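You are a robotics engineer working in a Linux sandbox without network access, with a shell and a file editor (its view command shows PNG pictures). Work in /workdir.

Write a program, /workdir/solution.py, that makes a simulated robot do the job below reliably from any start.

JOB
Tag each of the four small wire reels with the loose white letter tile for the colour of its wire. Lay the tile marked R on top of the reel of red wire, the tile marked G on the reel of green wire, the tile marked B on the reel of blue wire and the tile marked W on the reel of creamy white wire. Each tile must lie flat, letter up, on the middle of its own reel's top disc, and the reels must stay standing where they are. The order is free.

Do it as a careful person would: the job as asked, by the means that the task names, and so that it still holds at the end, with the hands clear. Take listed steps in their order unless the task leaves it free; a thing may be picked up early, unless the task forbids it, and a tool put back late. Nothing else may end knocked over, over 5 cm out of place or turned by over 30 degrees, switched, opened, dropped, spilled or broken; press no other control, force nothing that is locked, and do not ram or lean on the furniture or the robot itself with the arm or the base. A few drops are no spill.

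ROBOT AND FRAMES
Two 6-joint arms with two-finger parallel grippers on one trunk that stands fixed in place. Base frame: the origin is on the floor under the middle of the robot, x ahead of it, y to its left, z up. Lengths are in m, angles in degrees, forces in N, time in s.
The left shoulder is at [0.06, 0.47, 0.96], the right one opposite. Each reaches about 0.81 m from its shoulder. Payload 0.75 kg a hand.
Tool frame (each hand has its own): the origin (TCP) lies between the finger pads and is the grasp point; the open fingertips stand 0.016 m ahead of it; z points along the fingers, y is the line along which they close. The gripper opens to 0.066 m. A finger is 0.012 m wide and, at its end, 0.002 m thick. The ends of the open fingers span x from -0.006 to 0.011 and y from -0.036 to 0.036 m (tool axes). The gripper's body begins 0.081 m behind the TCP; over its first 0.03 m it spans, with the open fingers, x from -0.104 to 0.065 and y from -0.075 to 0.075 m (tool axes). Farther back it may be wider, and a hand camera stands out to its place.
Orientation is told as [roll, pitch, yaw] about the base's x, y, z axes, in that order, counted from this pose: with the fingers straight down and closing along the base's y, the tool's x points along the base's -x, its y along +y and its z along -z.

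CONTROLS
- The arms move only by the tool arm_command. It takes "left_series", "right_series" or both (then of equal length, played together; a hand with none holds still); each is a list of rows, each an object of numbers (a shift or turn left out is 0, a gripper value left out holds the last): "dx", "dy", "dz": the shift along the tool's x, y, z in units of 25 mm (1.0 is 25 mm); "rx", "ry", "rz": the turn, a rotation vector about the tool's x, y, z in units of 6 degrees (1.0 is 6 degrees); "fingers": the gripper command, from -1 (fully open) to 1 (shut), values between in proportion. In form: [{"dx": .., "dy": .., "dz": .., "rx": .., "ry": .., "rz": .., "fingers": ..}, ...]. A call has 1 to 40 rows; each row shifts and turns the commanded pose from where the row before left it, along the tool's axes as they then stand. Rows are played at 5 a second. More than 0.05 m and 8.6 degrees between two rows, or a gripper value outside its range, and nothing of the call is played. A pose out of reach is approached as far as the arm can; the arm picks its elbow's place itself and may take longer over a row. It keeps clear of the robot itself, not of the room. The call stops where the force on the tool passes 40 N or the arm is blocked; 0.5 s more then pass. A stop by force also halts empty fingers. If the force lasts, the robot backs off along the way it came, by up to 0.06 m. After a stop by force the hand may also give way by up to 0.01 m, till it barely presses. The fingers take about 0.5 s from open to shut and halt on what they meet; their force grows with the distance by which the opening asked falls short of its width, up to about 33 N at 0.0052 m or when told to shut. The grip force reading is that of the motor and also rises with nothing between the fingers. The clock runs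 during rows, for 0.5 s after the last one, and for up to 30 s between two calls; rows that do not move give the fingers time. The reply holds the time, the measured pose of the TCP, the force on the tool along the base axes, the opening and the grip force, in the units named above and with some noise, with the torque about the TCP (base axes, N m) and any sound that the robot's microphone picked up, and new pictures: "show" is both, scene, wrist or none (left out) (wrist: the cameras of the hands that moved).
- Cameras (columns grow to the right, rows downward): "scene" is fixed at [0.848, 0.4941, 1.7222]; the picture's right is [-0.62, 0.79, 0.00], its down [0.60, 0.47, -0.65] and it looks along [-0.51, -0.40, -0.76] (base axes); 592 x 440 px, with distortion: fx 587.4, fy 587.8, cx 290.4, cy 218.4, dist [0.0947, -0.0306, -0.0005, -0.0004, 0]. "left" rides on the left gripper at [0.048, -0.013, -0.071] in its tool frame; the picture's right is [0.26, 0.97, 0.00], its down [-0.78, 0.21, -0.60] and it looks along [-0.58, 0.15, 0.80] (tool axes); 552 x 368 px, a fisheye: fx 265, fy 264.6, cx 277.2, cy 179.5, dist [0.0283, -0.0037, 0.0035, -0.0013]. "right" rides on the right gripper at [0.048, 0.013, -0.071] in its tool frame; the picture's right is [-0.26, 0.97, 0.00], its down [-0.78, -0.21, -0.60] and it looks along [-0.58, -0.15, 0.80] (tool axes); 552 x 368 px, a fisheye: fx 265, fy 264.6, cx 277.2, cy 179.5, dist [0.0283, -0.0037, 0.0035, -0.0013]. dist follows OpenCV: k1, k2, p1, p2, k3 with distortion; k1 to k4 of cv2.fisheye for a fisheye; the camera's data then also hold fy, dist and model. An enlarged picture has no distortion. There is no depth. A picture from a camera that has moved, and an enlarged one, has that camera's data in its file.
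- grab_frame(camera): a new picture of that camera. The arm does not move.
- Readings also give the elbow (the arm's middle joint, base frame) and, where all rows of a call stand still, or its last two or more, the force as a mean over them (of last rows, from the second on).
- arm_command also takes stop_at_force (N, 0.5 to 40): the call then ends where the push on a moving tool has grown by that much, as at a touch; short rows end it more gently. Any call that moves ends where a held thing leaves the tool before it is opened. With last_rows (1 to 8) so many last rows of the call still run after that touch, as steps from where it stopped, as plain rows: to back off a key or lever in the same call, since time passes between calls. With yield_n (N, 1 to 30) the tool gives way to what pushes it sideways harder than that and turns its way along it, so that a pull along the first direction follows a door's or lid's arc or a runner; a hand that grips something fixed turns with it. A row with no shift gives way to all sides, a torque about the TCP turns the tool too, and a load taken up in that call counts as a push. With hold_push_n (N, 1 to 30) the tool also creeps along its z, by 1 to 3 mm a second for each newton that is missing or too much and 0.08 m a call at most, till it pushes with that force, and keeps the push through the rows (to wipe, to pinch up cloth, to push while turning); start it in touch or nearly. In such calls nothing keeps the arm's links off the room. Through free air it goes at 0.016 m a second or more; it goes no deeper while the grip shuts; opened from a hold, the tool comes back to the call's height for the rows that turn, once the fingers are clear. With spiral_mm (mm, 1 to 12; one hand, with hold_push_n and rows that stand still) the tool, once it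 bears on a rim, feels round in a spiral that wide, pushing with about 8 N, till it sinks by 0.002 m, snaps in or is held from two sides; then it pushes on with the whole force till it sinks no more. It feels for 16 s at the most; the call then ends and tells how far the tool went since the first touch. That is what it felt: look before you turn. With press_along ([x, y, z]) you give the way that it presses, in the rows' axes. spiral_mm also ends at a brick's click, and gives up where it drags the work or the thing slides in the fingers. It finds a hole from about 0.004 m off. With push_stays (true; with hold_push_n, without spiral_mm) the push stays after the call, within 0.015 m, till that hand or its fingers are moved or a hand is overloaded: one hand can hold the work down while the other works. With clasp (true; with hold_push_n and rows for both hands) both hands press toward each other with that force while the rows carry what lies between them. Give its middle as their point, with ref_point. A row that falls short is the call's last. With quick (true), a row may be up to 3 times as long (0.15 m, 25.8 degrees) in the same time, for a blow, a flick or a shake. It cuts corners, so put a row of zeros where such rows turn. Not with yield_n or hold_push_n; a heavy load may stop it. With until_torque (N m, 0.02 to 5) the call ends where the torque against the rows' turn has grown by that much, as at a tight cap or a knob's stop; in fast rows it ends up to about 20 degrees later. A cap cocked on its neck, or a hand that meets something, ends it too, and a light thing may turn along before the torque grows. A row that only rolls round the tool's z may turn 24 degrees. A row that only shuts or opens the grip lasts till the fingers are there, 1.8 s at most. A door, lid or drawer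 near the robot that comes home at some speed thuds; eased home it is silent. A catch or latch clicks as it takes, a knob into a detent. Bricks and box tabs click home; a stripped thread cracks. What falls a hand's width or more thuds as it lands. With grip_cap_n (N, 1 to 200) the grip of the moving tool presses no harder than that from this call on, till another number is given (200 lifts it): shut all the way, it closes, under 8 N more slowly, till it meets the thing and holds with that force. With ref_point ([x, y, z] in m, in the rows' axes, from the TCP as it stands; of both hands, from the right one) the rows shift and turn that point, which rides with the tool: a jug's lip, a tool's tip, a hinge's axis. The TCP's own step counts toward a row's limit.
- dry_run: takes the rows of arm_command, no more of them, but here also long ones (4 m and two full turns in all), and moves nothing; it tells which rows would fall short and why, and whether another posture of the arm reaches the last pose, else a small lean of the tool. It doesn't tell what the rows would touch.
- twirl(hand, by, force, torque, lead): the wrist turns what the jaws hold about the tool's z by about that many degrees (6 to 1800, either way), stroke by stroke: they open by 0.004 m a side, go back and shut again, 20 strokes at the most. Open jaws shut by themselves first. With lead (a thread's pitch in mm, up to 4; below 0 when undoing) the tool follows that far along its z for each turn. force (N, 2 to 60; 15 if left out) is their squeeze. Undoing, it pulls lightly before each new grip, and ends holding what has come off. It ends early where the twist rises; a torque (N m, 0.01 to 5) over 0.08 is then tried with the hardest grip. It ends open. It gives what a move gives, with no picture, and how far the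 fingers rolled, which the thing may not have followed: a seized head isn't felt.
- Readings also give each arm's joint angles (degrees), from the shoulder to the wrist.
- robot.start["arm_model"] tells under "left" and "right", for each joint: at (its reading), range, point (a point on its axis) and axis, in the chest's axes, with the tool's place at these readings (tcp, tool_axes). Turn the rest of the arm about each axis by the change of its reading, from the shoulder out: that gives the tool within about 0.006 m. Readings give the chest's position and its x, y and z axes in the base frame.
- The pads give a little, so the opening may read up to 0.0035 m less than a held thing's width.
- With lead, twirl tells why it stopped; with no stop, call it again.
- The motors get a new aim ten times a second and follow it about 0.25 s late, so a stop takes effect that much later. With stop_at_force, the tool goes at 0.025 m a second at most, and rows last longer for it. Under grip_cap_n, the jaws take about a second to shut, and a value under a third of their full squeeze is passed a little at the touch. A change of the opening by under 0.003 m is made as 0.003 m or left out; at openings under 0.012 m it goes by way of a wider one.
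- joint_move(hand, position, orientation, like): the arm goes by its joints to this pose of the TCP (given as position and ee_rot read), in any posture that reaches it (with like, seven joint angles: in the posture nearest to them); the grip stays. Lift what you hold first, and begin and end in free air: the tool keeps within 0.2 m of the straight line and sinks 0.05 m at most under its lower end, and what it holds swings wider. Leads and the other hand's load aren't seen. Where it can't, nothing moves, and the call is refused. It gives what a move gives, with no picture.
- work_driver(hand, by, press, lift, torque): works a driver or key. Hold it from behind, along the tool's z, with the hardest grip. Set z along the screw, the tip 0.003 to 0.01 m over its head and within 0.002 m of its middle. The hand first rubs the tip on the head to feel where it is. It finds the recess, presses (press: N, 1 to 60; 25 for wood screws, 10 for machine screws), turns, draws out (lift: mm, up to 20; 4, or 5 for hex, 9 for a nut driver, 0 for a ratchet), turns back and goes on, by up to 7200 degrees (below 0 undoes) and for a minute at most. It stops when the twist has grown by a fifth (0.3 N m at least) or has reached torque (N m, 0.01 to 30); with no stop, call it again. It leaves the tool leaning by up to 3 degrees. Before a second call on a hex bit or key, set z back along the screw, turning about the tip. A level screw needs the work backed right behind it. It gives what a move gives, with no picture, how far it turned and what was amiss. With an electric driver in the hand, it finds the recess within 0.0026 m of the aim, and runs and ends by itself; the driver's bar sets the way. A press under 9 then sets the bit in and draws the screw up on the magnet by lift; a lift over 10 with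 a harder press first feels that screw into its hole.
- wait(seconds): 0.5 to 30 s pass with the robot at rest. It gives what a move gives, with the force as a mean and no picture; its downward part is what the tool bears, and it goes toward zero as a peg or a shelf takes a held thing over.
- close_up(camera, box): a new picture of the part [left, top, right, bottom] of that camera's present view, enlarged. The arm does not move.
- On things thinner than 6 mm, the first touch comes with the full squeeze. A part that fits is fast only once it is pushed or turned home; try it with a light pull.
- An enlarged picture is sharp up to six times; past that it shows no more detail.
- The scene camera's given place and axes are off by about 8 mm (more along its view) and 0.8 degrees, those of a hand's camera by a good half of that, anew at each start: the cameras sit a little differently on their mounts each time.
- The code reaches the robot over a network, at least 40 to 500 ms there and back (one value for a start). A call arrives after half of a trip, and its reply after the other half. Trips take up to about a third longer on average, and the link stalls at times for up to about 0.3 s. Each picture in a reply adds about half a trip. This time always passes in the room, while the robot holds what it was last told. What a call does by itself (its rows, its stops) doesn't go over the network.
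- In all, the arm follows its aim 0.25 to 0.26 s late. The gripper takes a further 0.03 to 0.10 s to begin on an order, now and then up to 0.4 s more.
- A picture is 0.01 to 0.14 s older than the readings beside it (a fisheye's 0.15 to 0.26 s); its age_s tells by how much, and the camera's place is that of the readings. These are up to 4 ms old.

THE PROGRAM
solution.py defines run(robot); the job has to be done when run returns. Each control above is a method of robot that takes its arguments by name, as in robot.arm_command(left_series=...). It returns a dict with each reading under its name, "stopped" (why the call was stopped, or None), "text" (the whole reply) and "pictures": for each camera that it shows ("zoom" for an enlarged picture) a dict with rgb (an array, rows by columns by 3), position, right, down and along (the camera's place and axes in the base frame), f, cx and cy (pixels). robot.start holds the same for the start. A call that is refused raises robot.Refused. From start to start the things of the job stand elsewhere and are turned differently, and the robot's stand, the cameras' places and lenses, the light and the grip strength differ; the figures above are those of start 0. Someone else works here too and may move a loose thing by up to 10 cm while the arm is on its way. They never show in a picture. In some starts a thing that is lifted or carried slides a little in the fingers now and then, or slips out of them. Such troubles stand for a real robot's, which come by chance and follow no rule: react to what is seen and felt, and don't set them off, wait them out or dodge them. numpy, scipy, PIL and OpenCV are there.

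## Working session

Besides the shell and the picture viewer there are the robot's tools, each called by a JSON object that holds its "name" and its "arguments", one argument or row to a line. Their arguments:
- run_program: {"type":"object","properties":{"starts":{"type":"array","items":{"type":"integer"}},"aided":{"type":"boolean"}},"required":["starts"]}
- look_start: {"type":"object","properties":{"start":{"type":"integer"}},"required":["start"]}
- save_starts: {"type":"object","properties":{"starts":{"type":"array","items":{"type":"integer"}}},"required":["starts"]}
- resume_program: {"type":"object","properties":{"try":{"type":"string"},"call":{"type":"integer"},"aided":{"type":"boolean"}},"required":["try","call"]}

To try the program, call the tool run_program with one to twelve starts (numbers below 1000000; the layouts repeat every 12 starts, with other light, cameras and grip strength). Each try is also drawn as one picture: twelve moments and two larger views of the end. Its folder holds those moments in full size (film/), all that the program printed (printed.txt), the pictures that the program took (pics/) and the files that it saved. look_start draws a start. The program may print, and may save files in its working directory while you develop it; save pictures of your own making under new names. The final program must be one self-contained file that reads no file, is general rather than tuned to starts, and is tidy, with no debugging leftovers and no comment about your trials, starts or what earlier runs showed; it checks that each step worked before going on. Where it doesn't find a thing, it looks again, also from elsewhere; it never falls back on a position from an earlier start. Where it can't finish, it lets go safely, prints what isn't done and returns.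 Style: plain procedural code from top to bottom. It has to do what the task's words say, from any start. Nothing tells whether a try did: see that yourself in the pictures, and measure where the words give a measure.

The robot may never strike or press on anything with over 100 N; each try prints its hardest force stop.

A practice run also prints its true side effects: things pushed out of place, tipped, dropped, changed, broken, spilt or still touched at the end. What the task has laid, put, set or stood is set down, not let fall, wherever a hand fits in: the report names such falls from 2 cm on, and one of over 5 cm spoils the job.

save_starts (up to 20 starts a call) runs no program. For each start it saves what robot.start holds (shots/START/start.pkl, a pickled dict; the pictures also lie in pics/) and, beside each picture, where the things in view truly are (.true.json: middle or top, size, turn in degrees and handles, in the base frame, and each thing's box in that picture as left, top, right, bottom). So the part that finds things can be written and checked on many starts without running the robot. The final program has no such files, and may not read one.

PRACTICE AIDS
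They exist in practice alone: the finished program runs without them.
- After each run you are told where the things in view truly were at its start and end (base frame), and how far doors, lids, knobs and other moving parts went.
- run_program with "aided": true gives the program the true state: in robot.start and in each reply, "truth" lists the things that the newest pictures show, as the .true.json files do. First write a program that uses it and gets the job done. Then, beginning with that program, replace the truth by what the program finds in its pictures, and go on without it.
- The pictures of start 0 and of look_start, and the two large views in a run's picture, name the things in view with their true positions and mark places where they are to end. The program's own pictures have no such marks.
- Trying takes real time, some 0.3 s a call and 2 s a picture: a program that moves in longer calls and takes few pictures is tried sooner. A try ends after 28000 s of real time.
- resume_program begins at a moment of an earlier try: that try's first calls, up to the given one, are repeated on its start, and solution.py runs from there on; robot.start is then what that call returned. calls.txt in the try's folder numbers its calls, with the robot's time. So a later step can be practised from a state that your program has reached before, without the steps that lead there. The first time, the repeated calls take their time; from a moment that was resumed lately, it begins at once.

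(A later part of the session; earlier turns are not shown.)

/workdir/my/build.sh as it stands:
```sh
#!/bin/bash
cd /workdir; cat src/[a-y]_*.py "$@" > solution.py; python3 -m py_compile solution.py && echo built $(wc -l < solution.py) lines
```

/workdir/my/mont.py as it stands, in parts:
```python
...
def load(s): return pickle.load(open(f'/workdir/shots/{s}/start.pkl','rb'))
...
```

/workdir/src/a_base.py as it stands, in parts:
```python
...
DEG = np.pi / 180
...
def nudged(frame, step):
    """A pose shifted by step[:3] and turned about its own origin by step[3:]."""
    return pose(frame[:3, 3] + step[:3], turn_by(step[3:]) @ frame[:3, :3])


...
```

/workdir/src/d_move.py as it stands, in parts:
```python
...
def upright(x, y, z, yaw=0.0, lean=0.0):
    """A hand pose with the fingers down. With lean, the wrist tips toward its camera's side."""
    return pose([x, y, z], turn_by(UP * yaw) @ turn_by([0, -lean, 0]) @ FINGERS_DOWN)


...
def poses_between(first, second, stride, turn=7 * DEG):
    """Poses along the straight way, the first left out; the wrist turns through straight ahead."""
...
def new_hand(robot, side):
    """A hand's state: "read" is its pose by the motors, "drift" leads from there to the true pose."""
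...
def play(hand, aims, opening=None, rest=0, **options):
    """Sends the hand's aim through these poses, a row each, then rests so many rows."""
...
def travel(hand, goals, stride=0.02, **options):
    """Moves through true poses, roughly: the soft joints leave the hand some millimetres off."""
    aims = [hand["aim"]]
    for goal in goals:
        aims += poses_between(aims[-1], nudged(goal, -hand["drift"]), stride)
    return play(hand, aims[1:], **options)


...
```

```bash
cd /workdir; cat my/x1.py; cat my/lib.py; cat runs/007_start5/printed.txt
```

```text
import pickle
def mm(v): return (np.array(v)*[1e3,1e3,1e3,1/DEG,1/DEG,1/DEG]).round(2).tolist()
def mini_survey(robot):
    hands={s:new_hand(robot,s) for s in ('left','right')}
    scene={'tile':{},'reel':{},'x range':(0.24,0.58)}
    travel(hands['right'],[upright(0.27,-0.33,0.96)])
    hand=hands['left']; V=[]
    for x,y in ((0.30,0.33),(0.33,0.2),(0.29,0.08)):
        travel(hand,[upright(x,y,0.90,-15*DEG)]); V.append(photograph(hand))
    m=find_mount(V,hand['mount'],hand['opening']); print('mount',mm(step_between(hand['mount'],m))); hand['mount']=m
    for v in V: print([t['kind'][0]+str(t['name']) for t in take_in(scene,hand,v,0.015)],mm(hand['drift']))
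    return scene,hands
def say(tag,hand,goal): print(tag,'miss',mm(step_between(goal,true_pose(hand))),'aim-read',mm(step_between(hand['read'],hand['aim']))[:3],'F',hand['force'].tolist(),'w',hand['opening'],hand['grip'],'edges',hand.get('seen',{}).get('edges'))
def run(robot):
    scene,hands=mini_survey(robot); hand=hands['left']
    for lean,cap,roll in ((0,5,0),(8,5,0),(16,5,0),(8,15,0),(8,5,1.5)):
        print('=== lean',lean,'cap',cap,'roll',roll)
        tile=scene['tile']['W']; p=tile['pose']
        g=upright(p[0,3],p[1,3],BOARD_Z+TIP_HALF_WIDTH*np.sin(lean*DEG),wrapped(heading(p[:3,0]),np.pi),lean*DEG)
        g=nudged(g,np.r_[0,0,0,p[:3,0]*roll*DEG])
        travel(hand,[raised(g,0.07)],opening=0.042); look(scene,hand); say('hover',hand,g)
        tile=scene['tile']['W']
        for h in (0.025,0.012,0.004):
            shift_aim(hand,step_between(true_pose(hand),raised(g,h)))
            track(scene,hand,tile); say('h%g'%h,hand,g)
        settle(hand,raised(g,0.003),np.array([0.001,0.001,0.003,0.005,0.005,0.02])); track(scene,hand,tile); say('settled',hand,g)
        shift_aim(hand,step_between(true_pose(hand),raised(g,-0.003))*[0,0,1,0,0,0],stride=0.003); track(scene,hand,tile); say('down',hand,g)
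        r=play(hand,[],opening=0,rest=8,grip_cap_n=cap,show='wrist'); say('shut',hand,g); print(r['stopped'])
        r=shift_aim(hand,np.array([0,0,0.025,0,0,0]),stride=0.004,rest=2,show='wrist'); say('up',hand,g); print(r['stopped'],[t for t in r['truth'] if 'tile' in t['name'] and abs(t['centre'][1]-p[1,3])<0.04])
        r=shift_aim(hand,np.array([0,0,-0.025,0,0,0]),stride=0.004); say('back',hand,g)
        play(hand,[],opening=0.042,rest=3)
        travel(hand,[raised(g,0.07)]); look(scene,hand)
import pickle,glob,time,sys,json
for f in sorted(glob.glob('/workdir/src/[a-y]_*.py')): exec(compile(open(f).read(),f,'exec'))
np.set_printoptions(precision=4,suppress=True,linewidth=200)
def draw(view,things,g=0.7):
    im=(255*(view['rgb'][:,:,::-1]/255)**g).astype('u1').copy()
    im[view['hidden']>0]=im[view['hidden']>0]*[1,0.7,1]
    reels=[t for t in things if t['kind']=='reel']
    for t in things:
        l,px,ac=outline(view,t,reels)
        if not len(px): continue
        m,c=find_edges(view,t['kind'],px,ac,2)
        for p,mm,cc in zip(px,m,c): cv2.circle(im,tuple(np.round(p*16).astype(int)),12,(0,255,0) if cc and abs(mm)<1 else (0,0,255),-1,16,4)
        cv2.putText(im,'%s %.2f'%(t.get('name',''),t.get('match',0)),tuple(px.mean(0).astype(int)),0,0.4,(0,255,255),1)
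    return im
def mont(ims,n,out='/workdir/my/v.png'):
    H=max(i.shape[0] for i in ims); W=max(i.shape[1] for i in ims)
    ims=[cv2.copyMakeBorder(i,0,H-i.shape[0],0,W-i.shape[1],0) for i in ims]
    while len(ims)%n: ims.append(np.zeros_like(ims[0]))
    cv2.imwrite(out,np.vstack([np.hstack(ims[i:i+n]) for i in range(0,len(ims),n)]))
def read_hand(r,h):
    R=Rotation.from_euler('xyz',r[h+'_ee_rot'],degrees=True).as_matrix()@FINGERS_DOWN
    return pose(np.array(r[h+'_position'])+R[:,2]*TIP_AHEAD,R)
def truth_things(s):
    out=[]
    for c in ['scene','left','right']:
        for t in json.load(open(f'/workdir/shots/{s}/pics/000_{c}.true.json'))['things']:
            if t['centre'][2]<0.75 and ('tile' in t['name'] or 'reel' in t['name']) and not any(o['centre']==t['centre'] for o in out): out.append(t)
    out.sort(key=lambda t:t['centre'][1])
    T=[dict(kind='tile',pose=flat_pose(*t['centre'][:2],BOARD_Z,(t['yaw']+90)*DEG)) for t in out if 'tile' in t['name']]
    Q=[dict(kind='reel',pose=flat_pose(*t['centre'][:2],BOARD_Z)) for t in out if 'reel' in t['name']]
    for L in (T,Q):
        for t,n in zip(L,'RGBW'): t['name']=n
    return T+Q
mount [-7.61, 0.49, 7.69, 0.11, -0.01, -0.43]
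['rW', 'tW'] [-1.74, -2.2, -2.04, -1.58, 1.25, 0.01]
['rB', 'rW', 'tW'] [-9.07, 6.01, -0.75, -2.64, 2.76, -0.58]
['rG', 'rB', 'rW', 'tG', 'tB'] [-20.61, 6.21, -2.08, -0.48, 2.36, -0.36]
=== lean 0 cap 5 roll 0
hover miss [4.55, -3.97, 81.07, -1.33, -1.4, 0.12] aim-read [-3.73, 2.7, -8.45] F [2.3, -2.7, 6.9] w 0.042 0.0 edges None
h0.025 miss [1.0, 1.25, 24.66, -0.15, -0.16, -0.14] aim-read [-4.73, 1.45, -8.11] F [3.5, -1.5, 6.2] w 0.042 0.1 edges 46
h0.012 miss [-0.15, 3.52, 11.06, 0.46, 0.03, -0.16] aim-read [-4.58, -2.08, -7.17] F [0.7, 1.1, 5.9] w 0.042 0.0 edges 38
h0.004 miss [-3.93, 1.31, 1.86, 0.4, 0.67, -0.17] aim-read [-0.65, -3.39, -5.03] F [-9.0, 8.5, 6.4] w 0.042 0.0 edges 44
settled miss [0.88, -0.83, 1.96, -0.08, -0.07, 0.26] aim-read [-1.44, -0.81, -2.47] F [-0.3, -0.5, 1.9] w 0.042 0.1 edges 38
down miss [1.85, -0.97, 0.16, -0.25, -0.32, 0.17] aim-read [-2.41, -0.66, -5.63] F [-5.3, 1.3, 9.6] w 0.042 0.1 edges 39
shut miss [3.92, -0.62, -0.04, -0.41, -0.56, 0.38] aim-read [-4.48, -1.02, -5.43] F [-3.5, 3.3, 8.3] w 0.0317 3.8 edges 39
None
up miss [-1.77, 2.46, 9.66, 0.61, 0.8, 0.32] aim-read [1.21, -4.1, 9.88] F [6.9, -4.8, -11.1] w 0.0317 3.5 edges 39
None [{'name': 'letter tile', 'centre': [0.369, 0.272, 0.731], 'size': [0.032, 0.062, 0.001], 'yaw': -118.0, 'tilt': 2, 'foot_top_z': [0.729, 0.733]}]
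back miss [2.29, -0.9, 0.46, -0.36, -0.49, 0.18] aim-read [-2.86, -0.73, -5.93] F [-4.5, 1.7, 7.8] w 0.0317 3.8 edges 39
=== lean 8 cap 5 roll 0
hover miss [2.45, 6.0, 62.38, 0.71, 0.64, 0.19] aim-read [-0.24, -3.77, 6.51] F [12.5, -10.3, -6.8] w 0.0418 0.1 edges 39
h0.025 miss [6.44, -2.66, 38.23, -1.18, -1.73, 0.31] aim-read [-6.12, 0.28, -6.89] F [2.5, -2.1, 6.1] w 0.0418 0.1 edges 90
h0.012 miss [-1.33, 2.42, 10.59, 0.17, -0.09, 0.37] aim-read [-3.93, -0.7, -5.22] F [-0.7, 2.5, 6.3] w 0.0418 0.0 edges 94
h0.004 miss [-2.73, 2.62, 3.26, 0.26, 0.42, -0.01] aim-read [-1.18, -3.29, -4.5] F [-9.0, 6.6, 7.5] w 0.0418 0.1 edges 93
settled miss [0.23, -0.51, 2.89, -0.13, -0.04, -0.31] aim-read [-1.32, -2.45, -3.79] F [-8.3, 6.5, 6.3] w 0.0418 0.1 edges 95
down miss [0.6, -0.84, -0.51, -0.07, 0.06, 0.0] aim-read [-1.63, -2.06, -6.28] F [-12.6, 8.5, 12.1] w 0.0418 0.7 edges 96
shut miss [2.47, -0.93, -0.3, -0.02, -0.22, -0.16] aim-read [-3.5, -1.97, -6.48] F [-7.7, 6.6, 8.3] w 0.0317 4.1 edges 96
None
up miss [-0.9, 0.45, 10.96, 0.65, 0.78, -0.2] aim-read [-0.12, -3.35, 7.26] F [7.9, -5.4, -10.9] w 0.0317 3.9 edges 96
None [{'name': 'letter tile', 'centre': [0.371, 0.27, 0.732], 'size': [0.032, 0.062, 0.001], 'yaw': -118.0, 'tilt': 0, 'foot_top_z': [0.732, 0.733]}]
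back miss [3.04, -2.48, -0.48, -0.19, -0.47, -0.25] aim-read [-4.07, -0.42, -6.3] F [-5.5, 2.9, 10.5] w 0.0317 3.5 edges 96
=== lean 16 cap 5 roll 0
hover miss [1.23, 2.75, 63.12, 0.55, 0.98, -0.17] aim-read [0.28, -1.82, 6.03] F [11.3, -9.1, -7.4] w 0.0418 0.0 edges 96
h0.025 miss [6.56, -0.94, 38.64, -0.93, -1.81, 0.74] aim-read [-4.97, 0.93, -7.44] F [4.5, -0.7, 7.7] w 0.0418 0.0 edges 81
h0.012 miss [-0.09, 3.73, 11.27, 0.09, -0.66, -0.07] aim-read [-4.08, -1.45, -6.62] F [-0.1, 1.1, 7.2] w 0.0418 0.1 edges 96
h0.004 miss [-2.69, 1.37, 3.28, 0.2, 0.57, -0.03] aim-read [-1.69, -2.73, -6.01] F [-9.2, 8.6, 6.5] w 0.0418 0.0 edges 96
settled miss [0.81, -0.51, 2.69, 0.05, 0.02, 0.08] aim-read [-2.31, -2.72, -4.75] F [-7.7, 6.6, 6.7] w 0.0418 0.0 edges 95
down miss [0.95, -0.44, -0.37, 0.03, -0.06, 0.48] aim-read [-2.34, -2.74, -7.25] F [-11.4, 8.3, 19.9] w 0.0418 0.1 edges 96
shut miss [3.32, -2.88, -0.1, -0.36, -0.78, -0.07] aim-read [-4.71, -0.3, -7.51] F [-5.4, 3.8, 11.2] w 0.0315 7.0 edges 96
None
up miss [-0.62, -1.26, 11.48, 0.43, 0.5, 0.06] aim-read [-0.77, -1.92, 5.91] F [8.9, -6.1, -12.1] w 0.0315 6.7 edges 96
None [{'name': 'letter tile', 'centre': [0.374, 0.267, 0.733], 'size': [0.032, 0.062, 0.001], 'yaw': -118.0, 'tilt': 0, 'foot_top_z': [0.732, 0.733]}]
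back miss [3.26, -3.92, -0.09, -0.48, -0.95, -0.17] aim-read [-4.65, 0.74, -7.53] F [-0.8, 0.5, 9.7] w 0.0315 6.5 edges 96
=== lean 8 cap 15 roll 0
hover miss [-3.8, -2.75, 73.6, -0.2, -0.43, -0.37] aim-read [1.62, -0.33, -3.03] F [-11.7, 7.2, 1.8] w 0.0425 0.2 edges 96
h0.025 miss [2.92, 0.73, 27.72, 0.2, -0.28, 0.02] aim-read [0.33, -0.46, -5.21] F [-7.5, 4.1, 7.0] w 0.0425 0.1 edges 96
h0.012 miss [3.11, 1.53, 12.72, 0.33, -0.25, -0.02] aim-read [-2.24, -1.31, -5.82] F [-3.1, 2.5, 7.2] w 0.0425 0.0 edges 96
h0.004 miss [2.14, 0.33, 3.95, -0.12, -0.17, 0.42] aim-read [-4.24, -1.54, -5.65] F [1.1, 0.5, 6.1] w 0.0425 0.0 edges 93
settled miss [-1.12, 0.41, 2.36, -0.05, 0.02, -0.34] aim-read [-3.95, 0.16, -5.45] F [-3.6, 3.0, 4.5] w 0.0425 0.1 edges 96
down miss [-2.49, 1.56, -0.57, 0.1, 0.41, -0.34] aim-read [-2.56, -0.91, -7.5] F [-10.1, 6.7, 16.8] w 0.0427 0.6 edges 96
shut miss [0.9, -0.07, -0.14, -0.38, -0.23, -0.31] aim-read [-5.94, 0.72, -7.93] F [-7.2, 6.5, 11.8] w 0.0312 12.3 edges 96
None
up miss [-5.85, 4.41, 8.17, 1.05, 1.7, -0.18] aim-read [0.8, -3.76, 8.75] F [5.0, -3.9, -10.5] w 0.0312 12.8 edges 96
None [{'name': 'letter tile', 'centre': [0.375, 0.267, 0.729], 'size': [0.032, 0.062, 0.001], 'yaw': -119.0, 'tilt': 0, 'foot_top_z': [0.728, 0.73]}]
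back miss [-0.94, 0.93, -0.17, -0.02, 0.25, -0.23] aim-read [-4.11, -0.28, -7.91] F [-2.3, 3.3, 9.6] w 0.0312 12.8 edges 96
=== lean 8 cap 5 roll 1.5
hover miss [-3.1, 6.38, 62.12, 0.94, 0.78, -0.35] aim-read [3.33, -6.65, 7.73] F [-2.5, 4.1, -8.6] w 0.0422 0.1 edges 96
h0.025 miss [4.61, -4.16, 38.38, -0.96, -1.08, 0.16] aim-read [-1.62, -2.13, -5.69] F [-3.0, 3.9, 6.4] w 0.0422 0.0 edges 94
h0.012 miss [3.61, -1.72, 12.1, -0.48, -0.8, 0.1] aim-read [-4.48, 0.61, -5.64] F [-0.8, -0.2, 6.8] w 0.0422 0.1 edges 96
h0.004 miss [0.23, 1.48, 3.52, 0.25, -0.05, 0.07] aim-read [-4.14, -0.35, -5.0] F [-3.0, 3.5, 4.7] w 0.0422 0.2 edges 96
settled miss [-0.56, -0.73, 2.7, -0.31, -0.07, -0.39] aim-read [-3.29, 0.48, -4.91] F [-3.2, 1.4, 3.9] w 0.0422 0.1 edges 96
down miss [-1.5, 0.37, -0.57, -0.17, 0.25, -0.4] aim-read [-2.21, -0.64, -7.2] F [-6.6, 2.6, 10.4] w 0.0422 0.1 edges 96
shut miss [-0.72, 0.08, -0.46, -0.14, -0.03, -0.36] aim-read [-2.98, -0.35, -7.31] F [-3.1, 1.4, 8.1] w 0.0315 7.2 edges 96
None
up miss [-5.95, 3.68, 7.48, 1.03, 1.46, -0.41] aim-read [2.25, -3.96, 9.76] F [2.9, -3.2, -11.4] w 0.0315 7.5 edges 96
None [{'name': 'letter tile', 'centre': [0.375, 0.266, 0.729], 'size': [0.032, 0.062, 0.001], 'yaw': -118.0, 'tilt': 0, 'foot_top_z': [0.728, 0.73]}]
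back miss [-0.54, 0.19, -0.36, -0.08, 0.04, -0.47] aim-read [-3.16, -0.47, -7.4] F [-2.9, 3.1, 9.0] w 0.0315 7.6 edges 96
```

View /workdir/start0/pics/000_scene.png

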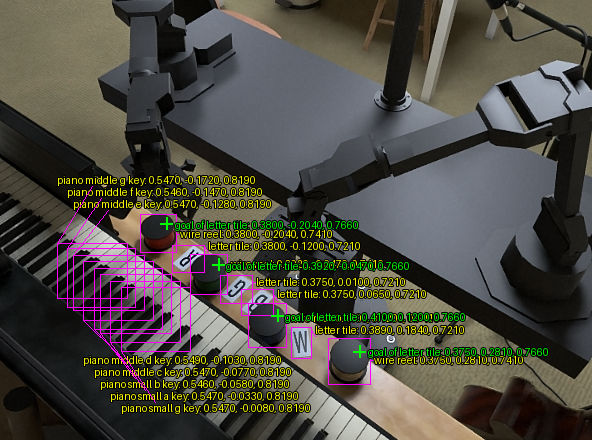

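```bash
cd /workdir; ls runs/007_start5 runs/007_start5/pics | head -80; cat my/show.py; cat my/tr.py; cat runs/007_start5/calls.txt | head -40
```

```text
runs/007_start5:
calls.txt
film
film.png
pics
printed.txt
solution.py

runs/007_start5/pics:
000_left.json
000_left.png
000_right.json
000_right.png
000_scene.json
000_scene.png
004_left.json
004_left.png
006_left.json
006_left.png
009_left.json
009_left.png
012_left.json
012_left.png
015_left.json
015_left.png
017_left.json
017_left.png
019_left.json
019_left.png
024_left.json
024_left.png
026_left.json
026_left.png
028_left.json
028_left.png
029_left.json
029_left.png
034_left.json
034_left.png
037_left.json
037_left.png
040_left.json
040_left.png
042_left.json
042_left.png
044_left.json
044_left.png
048_left.json
048_left.png
050_left.json
050_left.png
051_left.json
051_left.png
053_left.json
053_left.png
058_left.json
058_left.png
060_left.json
060_left.png
063_left.json
063_left.png
066_left.json
066_left.png
068_left.json
068_left.png
071_left.json
071_left.png
074_left.json
074_left.png
075_left.json
075_left.png
077_left.json
077_left.png
082_left.json
082_left.png
084_left.json
084_left.png
087_left.json
087_left.png
089_left.json
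import cv2,numpy as np,sys
# show.py out ncols gamma files...
out=sys.argv[1]; n=int(sys.argv[2]); g=float(sys.argv[3]); ims=[]
for f in sys.argv[4:]:
    im=cv2.imread(f); im=(255*(im/255.)**g).astype(np.uint8); cv2.putText(im,f.split('/')[-1][:-4],(5,15),0,0.5,(0,255,255),1); ims.append(im)
H=max(i.shape[0] for i in ims); W=max(i.shape[1] for i in ims)
ims=[cv2.copyMakeBorder(i,0,H-i.shape[0],0,W-i.shape[1],0) for i in ims]
while len(ims)%n: ims.append(np.zeros_like(ims[0]))
cv2.imwrite(out,np.vstack([np.hstack(ims[i:i+n]) for i in range(0,len(ims),n)]))
import json,pickle,numpy as np
def truth(s):
    out=[]
    for c in ['scene','left','right']:
        for t in json.load(open(f'/workdir/shots/{s}/pics/000_{c}.true.json'))['things']:
            if not any(o['name']==t['name'] and o['centre']==t['centre'] for o in out): out.append(t)
    return out
if __name__=='__main__':
  for s in range(20):
    T=truth(s); d=pickle.load(open(f'/workdir/shots/{s}/start.pkl','rb'))
    print(s,'L',d['left_position'],d['left_ee_rot'],'R',d['right_position'],d['right_ee_rot'],'chest',d['chest position'])
    print('  tiles',[(t['centre'][0],t['centre'][1],t['yaw']) for t in sorted(T,key=lambda t:t['centre'][1]) if 'tile' in t['name']], {(tuple(t['size']),tuple(t['foot_top_z'])) for t in T if 'size' in t and ('tile' in t['name'] or 'reel' in t['name'])})
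    print('  reels',[(t['centre'][0],t['centre'][1]) for t in sorted(T,key=lambda t:t['centre'][1]) if 'reel' in t['name']])
    print('  other',[(t['name'],t['centre'],t.get('size'),t.get('yaw')) for t in T if 'reel' not in t['name'] and 'tile' not in t['name'] and ('piano' not in t['name'] or 'middle c' in t['name'] or 'small g' in t['name'] or 'middle g' in t['name'])], [t['axis'] for t in T if 'axis' in t][:1])
1 3.2 s arm_command
2 5.9 s arm_command
3 6.7 s arm_command
4 8.8 s arm_command
5 9.7 s arm_command
6 11.8 s arm_command
7 12.7 s arm_command
8 21.9 s arm_command
9 22.8 s arm_command
10 27.4 s arm_command
11 28.2 s arm_command
12 29.5 s arm_command
13 30.4 s arm_command
14 31.5 s arm_command
15 32.4 s arm_command
16 33.3 s arm_command
17 34.1 s arm_command
18 35.0 s arm_command
19 35.8 s arm_command
20 37.0 s arm_command
21 37.8 s arm_command
22 40.8 s arm_command
23 43.3 s arm_command
24 45.4 s arm_command
25 46.8 s arm_command
26 48.3 s arm_command
27 49.1 s arm_command
28 51.9 s arm_command
29 52.7 s arm_command
30 56.0 s arm_command
31 56.9 s arm_command
32 58.6 s arm_command
33 59.4 s arm_command
34 60.6 s arm_command
35 61.4 s arm_command
36 62.3 s arm_command
37 63.2 s arm_command
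38 64.0 s arm_command
39 65.2 s arm_command
40 66.0 s arm_command
```

```bash
cd /workdir; python3 my/show.py my/v.png 3 0.7 runs/007_start5/pics/{004,006,009,034,037,044,048,050,051}_left.png
```

```text
(no output)
```

View /workdir/my/v.png

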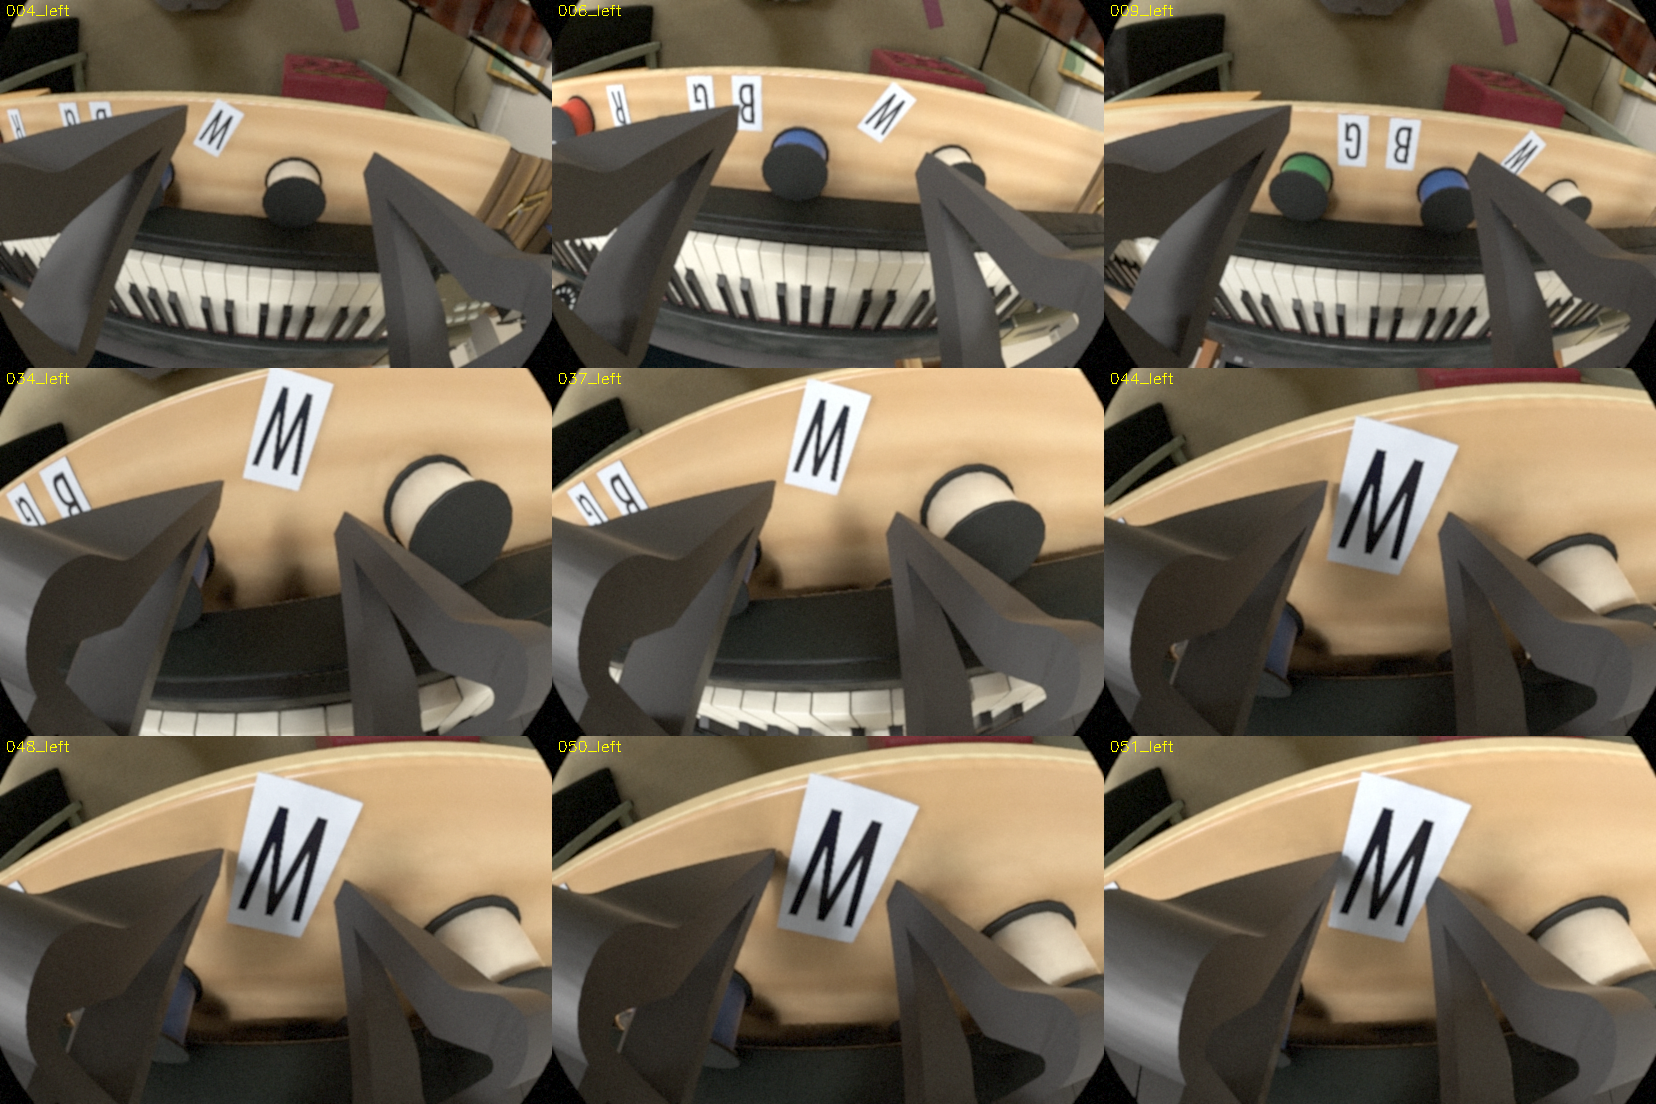

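```bash
cd /workdir; python3 -c "
import pickle,numpy as np
for s in (0,5):
  d=pickle.load(open(f'shots/{s}/start.pkl','rb'))
  print(d.keys())
  for k,v in d['arm_model'].items(): print(k,v)
  print(d['chest position'],d['chest axes'])
"
```

```text
dict_keys(['stopped', 'text', 'clock', 'left_position', 'left_ee_rot', 'left_force', 'left_torque', 'left_gripper_width', 'left_grip_force', 'left_joint angles', 'left_elbow', 'right_position', 'right_ee_rot', 'right_force', 'right_torque', 'right_gripper_width', 'right_grip_force', 'right_joint angles', 'right_elbow', 'chest position', 'chest axes', 'pictures', 'arm_model'])
left {'at': [42.19, 17.08, 0.0, 92.95, -0.02, 70.49, 42.17], 'range': [[-175.0, 175.0], [-104.0, 70.0], [0.0, 0.0], [2.0, 178.0], [-175.0, 175.0], [-105.0, 126.0], [-175.0, 175.0]], 'point': [[0.06, 0.47, -0.048], [0.06, 0.47, 0.0], [0.06, 0.47, 0.0], [0.1675, 0.3726, 0.2693], [0.3067, 0.2464, 0.2008], [0.3763, 0.1833, 0.1665], [0.3756, 0.184, 0.0618]], 'axis': [[0.0, 0.0, -1.0], [0.6716, 0.7409, 0.0], [0.0, 0.0, 0.0], [0.6716, 0.7409, 0.0], [-0.6961, 0.631, 0.3424], [0.6717, 0.7408, 0.0004], [0.0064, -0.0064, 1.0]], 'slides': [False, False, False, False, False, False, False], 'tcp': [0.3751, 0.1846, -0.0332], 'tool_axes': [[-1.0, -0.0003, 0.0056], [-0.0003, 1.0, 0.0064], [-0.0057, 0.0064, -1.0]]}
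right {'at': [47.4, 35.35, 0.0, 66.65, 0.09, 78.77, 47.14], 'range': [[-175.0, 175.0], [-104.0, 70.0], [0.0, 0.0], [2.0, 178.0], [-175.0, 175.0], [-105.0, 126.0], [-175.0, 175.0]], 'point': [[0.06, -0.47, -0.048], [0.06, -0.47, 0.0], [0.06, -0.47, 0.0], [0.2103, -0.3065, 0.2103], [0.3428, -0.1625, 0.1687], [0.409, -0.0905, 0.1479], [0.4079, -0.0914, 0.0432]], 'axis': [[0.0, 0.0, 1.0], [-0.7361, 0.6769, 0.0], [0.0, 0.0, 0.0], [-0.7361, 0.6769, 0.0], [0.6621, 0.7201, -0.2078], [-0.7359, 0.6771, 0.0015], [-0.01, -0.0088, -0.9999]], 'slides': [False, False, False, False, False, False, False], 'tcp': [0.407, -0.0922, -0.0518], 'tool_axes': [[-1.0, -0.0035, 0.0093], [-0.0035, 1.0, -0.0087], [-0.0092, -0.0088, -0.9999]]}
[-0.0, 0.0, 0.9602] [[1.0, -0.0002, 0.0], [0.0002, 1.0, 0.0], [0.0, 0.0, 1.0]]
dict_keys(['stopped', 'text', 'clock', 'left_position', 'left_ee_rot', 'left_force', 'left_torque', 'left_gripper_width', 'left_grip_force', 'left_joint angles', 'left_elbow', 'right_position', 'right_ee_rot', 'right_force', 'right_torque', 'right_gripper_width', 'right_grip_force', 'right_joint angles', 'right_elbow', 'chest position', 'chest axes', 'pictures', 'arm_model'])
left {'at': [18.41, 22.31, 0.0, 88.76, 0.04, 69.71, 18.23], 'range': [[-175.0, 175.0], [-104.0, 70.0], [0.0, 0.0], [2.0, 178.0], [-175.0, 175.0], [-105.0, 126.0], [-175.0, 175.0]], 'point': [[0.06, 0.47, -0.048], [0.06, 0.47, 0.0], [0.06, 0.47, 0.0], [0.2203, 0.4166, 0.2549], [0.3974, 0.3577, 0.183], [0.486, 0.3283, 0.1471], [0.4846, 0.3286, 0.0423]], 'axis': [[0.0, 0.0, -1.0], [0.3157, 0.9488, 0.0], [0.0, 0.0, 0.0], [0.3157, 0.9488, 0.0], [-0.8854, 0.2946, 0.3595], [0.3155, 0.9489, -0.0006], [0.013, -0.0037, 0.9999]], 'slides': [False, False, False, False, False, False, False], 'tcp': [0.4834, 0.329, -0.0526],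 'tool_axes': [[-0.9999, 0.002, 0.0122], [0.0021, 1.0, 0.0037], [-0.0122, 0.0037, -0.9999]]}
right {'at': [46.27, 29.97, 0.0, 68.48, 0.0, 82.34, 46.14], 'range': [[-175.0, 175.0], [-104.0, 70.0], [0.0, 0.0], [2.0, 178.0], [-175.0, 175.0], [-105.0, 126.0], [-175.0, 175.0]], 'point': [[0.06, -0.47, -0.048], [0.06, -0.47, 0.0], [0.06, -0.47, 0.0], [0.1993, -0.3244, 0.2301], [0.336, -0.1815, 0.2007], [0.4044, -0.11, 0.186], [0.4034, -0.1111, 0.0813]], 'axis': [[0.0, 0.0, 1.0], [-0.7226, 0.6913, 0.0], [0.0, 0.0, 0.0], [-0.7226, 0.6913, 0.0], [0.6838, 0.7147, -0.1471], [-0.7226, 0.6913, 0.0001], [-0.0096, -0.01, -0.9999]], 'slides': [False, False, False, False, False, False, False], 'tcp': [0.4026, -0.112, -0.0137], 'tool_axes': [[-1.0, -0.0014, 0.0088], [-0.0015, 1.0, -0.0099], [-0.0088, -0.01, -0.9999]]}
[0.0, -0.0, 0.96] [[1.0, -0.0002, 0.0], [0.0002, 1.0, 0.0], [0.0, 0.0, 1.0]]
```

```bash
cd /workdir; cat > my/x2.py <<'EOF'

import pickle
def run(robot):
    hands={s:new_hand(robot,s) for s in ('left','right')}
    rng=np.random.default_rng(1); log=[]
    for side,sg in (('left',1),('right',-1)):
        hand=hands[side]
        for base in (upright(0.33,sg*0.30,0.87,0.2,8*DEG),upright(0.40,sg*0.12,0.87,-sg*0.4,10*DEG)):
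            r=travel(hand,[base]); log.append((side,hand['aim'],hand['read'],r[side+'_joint angles'],'far',hand['force']))
            for k in range(22):
                sc=[1,0.4,0.15][k%3]
                goal=nudged(base,rng.normal(size=6)*[.012,.012,.012,.03,.03,.04]*sc) if k%3==0 else nudged(hand['aim'],rng.normal(size=6)*[.012,.012,.012,.03,.03,.04]*sc)
                r=play(hand,poses_between(hand['aim'],goal,0.008)); log.append((side,hand['aim'],hand['read'],r[side+'_joint angles'],'move',hand['force']))
                if k%7==3:
                    r=play(hand,[],rest=5); log.append((side,hand['aim'],hand['read'],r[side+'_joint angles'],'rest',hand['force']))
        travel(hand,[upright(0.30,sg*0.40,0.95)])
    pickle.dump((log,{k:v for k,v in robot.start.items() if k!='pictures'}),open('log.pkl','wb'))
EOF
my/build.sh my/x2.py
```

```text
built 703 lines
```

{"name": "run_program", "arguments": {
  "starts": [0,5],
  "aided": true
}}

```text
start 0: the program ran to its end; ended at 134 s after 106 calls; force stops 0; side effects: none; picture: runs/008_start0/film.png
truly, at the start (base frame, m): letter tile middle [0.38, -0.12, 0.721], turned -90.0 degrees; wire reel middle [0.38, -0.204, 0.741], turned 177.0 degrees; letter tile middle [0.375, 0.01, 0.721], turned -90.0 degrees; wire reel middle [0.392, -0.047, 0.741], turned -167.0 degrees; letter tile middle [0.375, 0.065, 0.721], turned -90.0 degrees; wire reel middle [0.41, 0.12, 0.741], turned -90.0 degrees; letter tile middle [0.389, 0.184, 0.721], turned 134.0 degrees; wire reel middle [0.375, 0.281, 0.741], turned -98.0 degrees; piano middle d key middle [0.549, -0.103, 0.819], turned to -0.0 degrees (shut 0.0, open 3.0); piano middle c key middle [0.547, -0.077, 0.819], turned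 to -0.0 degrees (shut 0.0, open 3.0); piano middle e key middle [0.547, -0.128, 0.819], turned to -0.0 degrees (shut 0.0, open 3.0); piano small b key middle [0.546, -0.058, 0.819], turned to -0.0 degrees (shut 0.0, open 3.0); piano middle f key middle [0.546, -0.147, 0.819], turned to -0.0 degrees (shut 0.0, open 3.0); piano small a key middle [0.547, -0.033, 0.819], turned to -0.0 degrees (shut 0.0, open 3.0); piano middle g key middle [0.547, -0.172, 0.819], turned to -0.0 degrees (shut 0.0, open 3.0); piano small g key middle [0.547, -0.008, 0.819], turned to -0.0 degrees (shut 0.0, open 3.0)
truly, at the end (base frame, m): letter tile middle [0.38, -0.12, 0.721], turned -90.0 degrees; wire reel middle [0.38, -0.204, 0.741], turned 177.0 degrees; letter tile middle [0.375, 0.01, 0.721], turned -90.0 degrees; wire reel middle [0.392, -0.047, 0.741], turned -167.0 degrees; letter tile middle [0.375, 0.065, 0.721], turned -90.0 degrees; wire reel middle [0.41, 0.12, 0.741], turned -90.0 degrees; letter tile middle [0.389, 0.184, 0.721], turned 134.0 degrees; wire reel middle [0.375, 0.281, 0.741], turned -98.0 degrees; letter tile middle [0.431, -0.404, 0.897], turned -90.0 degrees; letter tile middle [0.431, -0.37, 0.897], turned -90.0 degrees; letter tile middle [0.431, -0.437, 0.897], turned -90.0 degrees; letter tile middle [0.431, -0.337, 0.897], turned -90.0 degrees; letter tile middle [0.431, -0.303, 0.897], turned -90.0 degrees; letter tile middle [0.431, -0.404, 0.828], turned -90.0 degrees; letter tile middle [0.431, -0.37, 0.828], turned -90.0 degrees; letter tile middle [0.431, -0.337, 0.828], turned -90.0 degrees
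truly, parts that move: piano middle d key turns from 0 (shut) to 3 (open) degrees: -0 at the start, -0 to -0 on the way, -0 at the end; piano middle c key turns from 0 (shut) to 3 (open) degrees: -0 at the start, -0 to -0 on the way, -0 at the end; piano middle e key turns from 0 (shut) to 3 (open) degrees: -0 at the start, -0 to -0 on the way, -0 at the end; piano small b key turns from 0 (shut) to 3 (open) degrees: -0 at the start, -0 to -0 on the way, -0 at the end; piano middle f key turns from 0 (shut) to 3 (open) degrees: -0 at the start, -0 to -0 on the way, -0 at the end; piano small a key turns from 0 (shut) to 3 (open) degrees: -0 at the start, -0 to -0 on the way, -0 at the end; piano middle g key turns from 0 (shut) to 3 (open) degrees: -0 at the start, -0 to -0 on the way, -0 at the end; piano small g key turns from 0 (shut) to 3 (open) degrees: -0 at the start, -0 to -0 on the way, -0 at the end

start 5: the program ran to its end; ended at 129 s after 106 calls; force stops 0; side effects: none; picture: runs/008_start5/film.png
truly, at the start (base frame, m): letter tile middle [0.38, -0.07, 0.721], turned -90.0 degrees; wire reel middle [0.391, -0.161, 0.741], turned 29.0 degrees; letter tile middle [0.375, 0.06, 0.721], turned -90.0 degrees; wire reel middle [0.426, 0.004, 0.741], turned 70.0 degrees; letter tile middle [0.375, 0.115, 0.721], turned -90.0 degrees; wire reel middle [0.432, 0.174, 0.741], turned 11.0 degrees; letter tile middle [0.373, 0.264, 0.721], turned -119.0 degrees; wire reel middle [0.433, 0.354, 0.741], turned 100.0 degrees; piano contra b key middle [0.546, 0.321, 0.819], turned to -0.0 degrees (shut 0.0, open 3.0); piano contra a key middle [0.547, 0.347, 0.819], turned to -0.0 degrees (shut 0.0, open 3.0); piano great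 c key middle [0.547, 0.303, 0.819], turned to -0.0 degrees (shut 0.0, open 3.0); piano contra g key middle [0.547, 0.372, 0.819], turned to -0.0 degrees (shut 0.0, open 3.0); piano great d key middle [0.549, 0.277, 0.819], turned to -0.0 degrees (shut 0.0, open 3.0); piano contra f key middle [0.546, 0.397, 0.819], turned to -0.0 degrees (shut 0.0, open 3.0); piano contra a sharp key middle [0.583, 0.332, 0.827], turned to -0.0 degrees (shut 0.0, open 3.0); piano contra g sharp key middle [0.583, 0.359, 0.827], turned to -0.0 degrees (shut 0.0, open 3.0)
truly, at the end (base frame, m): letter tile middle [0.38, -0.07, 0.721], turned -90.0 degrees; wire reel middle [0.391, -0.161, 0.741], turned 29.0 degrees; letter tile middle [0.375, 0.06, 0.721], turned -90.0 degrees; wire reel middle [0.426, 0.004, 0.741], turned 70.0 degrees; letter tile middle [0.375, 0.115, 0.721], turned -90.0 degrees; wire reel middle [0.432, 0.174, 0.741], turned 11.0 degrees; letter tile middle [0.373, 0.264, 0.721], turned -119.0 degrees; wire reel middle [0.433, 0.354, 0.741], turned 100.0 degrees; letter tile middle [0.431, -0.387, 0.897], turned -90.0 degrees; letter tile middle [0.431, -0.354, 0.897], turned -90.0 degrees; letter tile middle [0.431, -0.32, 0.897], turned -90.0 degrees; light box power switch middle [0.449, -0.493, 0.943], turned to 7.0 degrees (shut -7.0, open 7.0); letter tile middle [0.431, -0.287, 0.897], turned -90.0 degrees; letter tile middle [0.431, -0.354, 0.828], turned -90.0 degrees; light box middle [0.445, -0.383, 0.829], turned -90.0 degrees; letter tile middle [0.431, -0.32, 0.828], turned -90.0 degrees
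truly, parts that move: piano contra b key turns from 0 (shut) to 3 (open) degrees: -0 at the start, -0 to -0 on the way, -0 at the end; piano contra a key turns from 0 (shut) to 3 (open) degrees: -0 at the start, -0 to -0 on the way, -0 at the end; piano great c key turns from 0 (shut) to 3 (open) degrees: -0 at the start, -0 to -0 on the way, -0 at the end; piano contra g key turns from 0 (shut) to 3 (open) degrees: -0 at the start, -0 to -0 on the way, -0 at the end; piano great d key turns from 0 (shut) to 3 (open) degrees: -0 at the start, -0 to -0 on the way, -0 at the end; piano contra f key turns from 0 (shut) to 3 (open) degrees: -0 at the start, -0 to -0 on the way, -0 at the end; piano contra a sharp key turns from 0 (shut) to 3 (open) degrees: -0 at the start, -0 to -0 on the way, -0 at the end; piano contra g sharp key turns from 0 (shut) to 3 (open) degrees: -0 at the start, -0 to -0 on the way, -0 at the end
```

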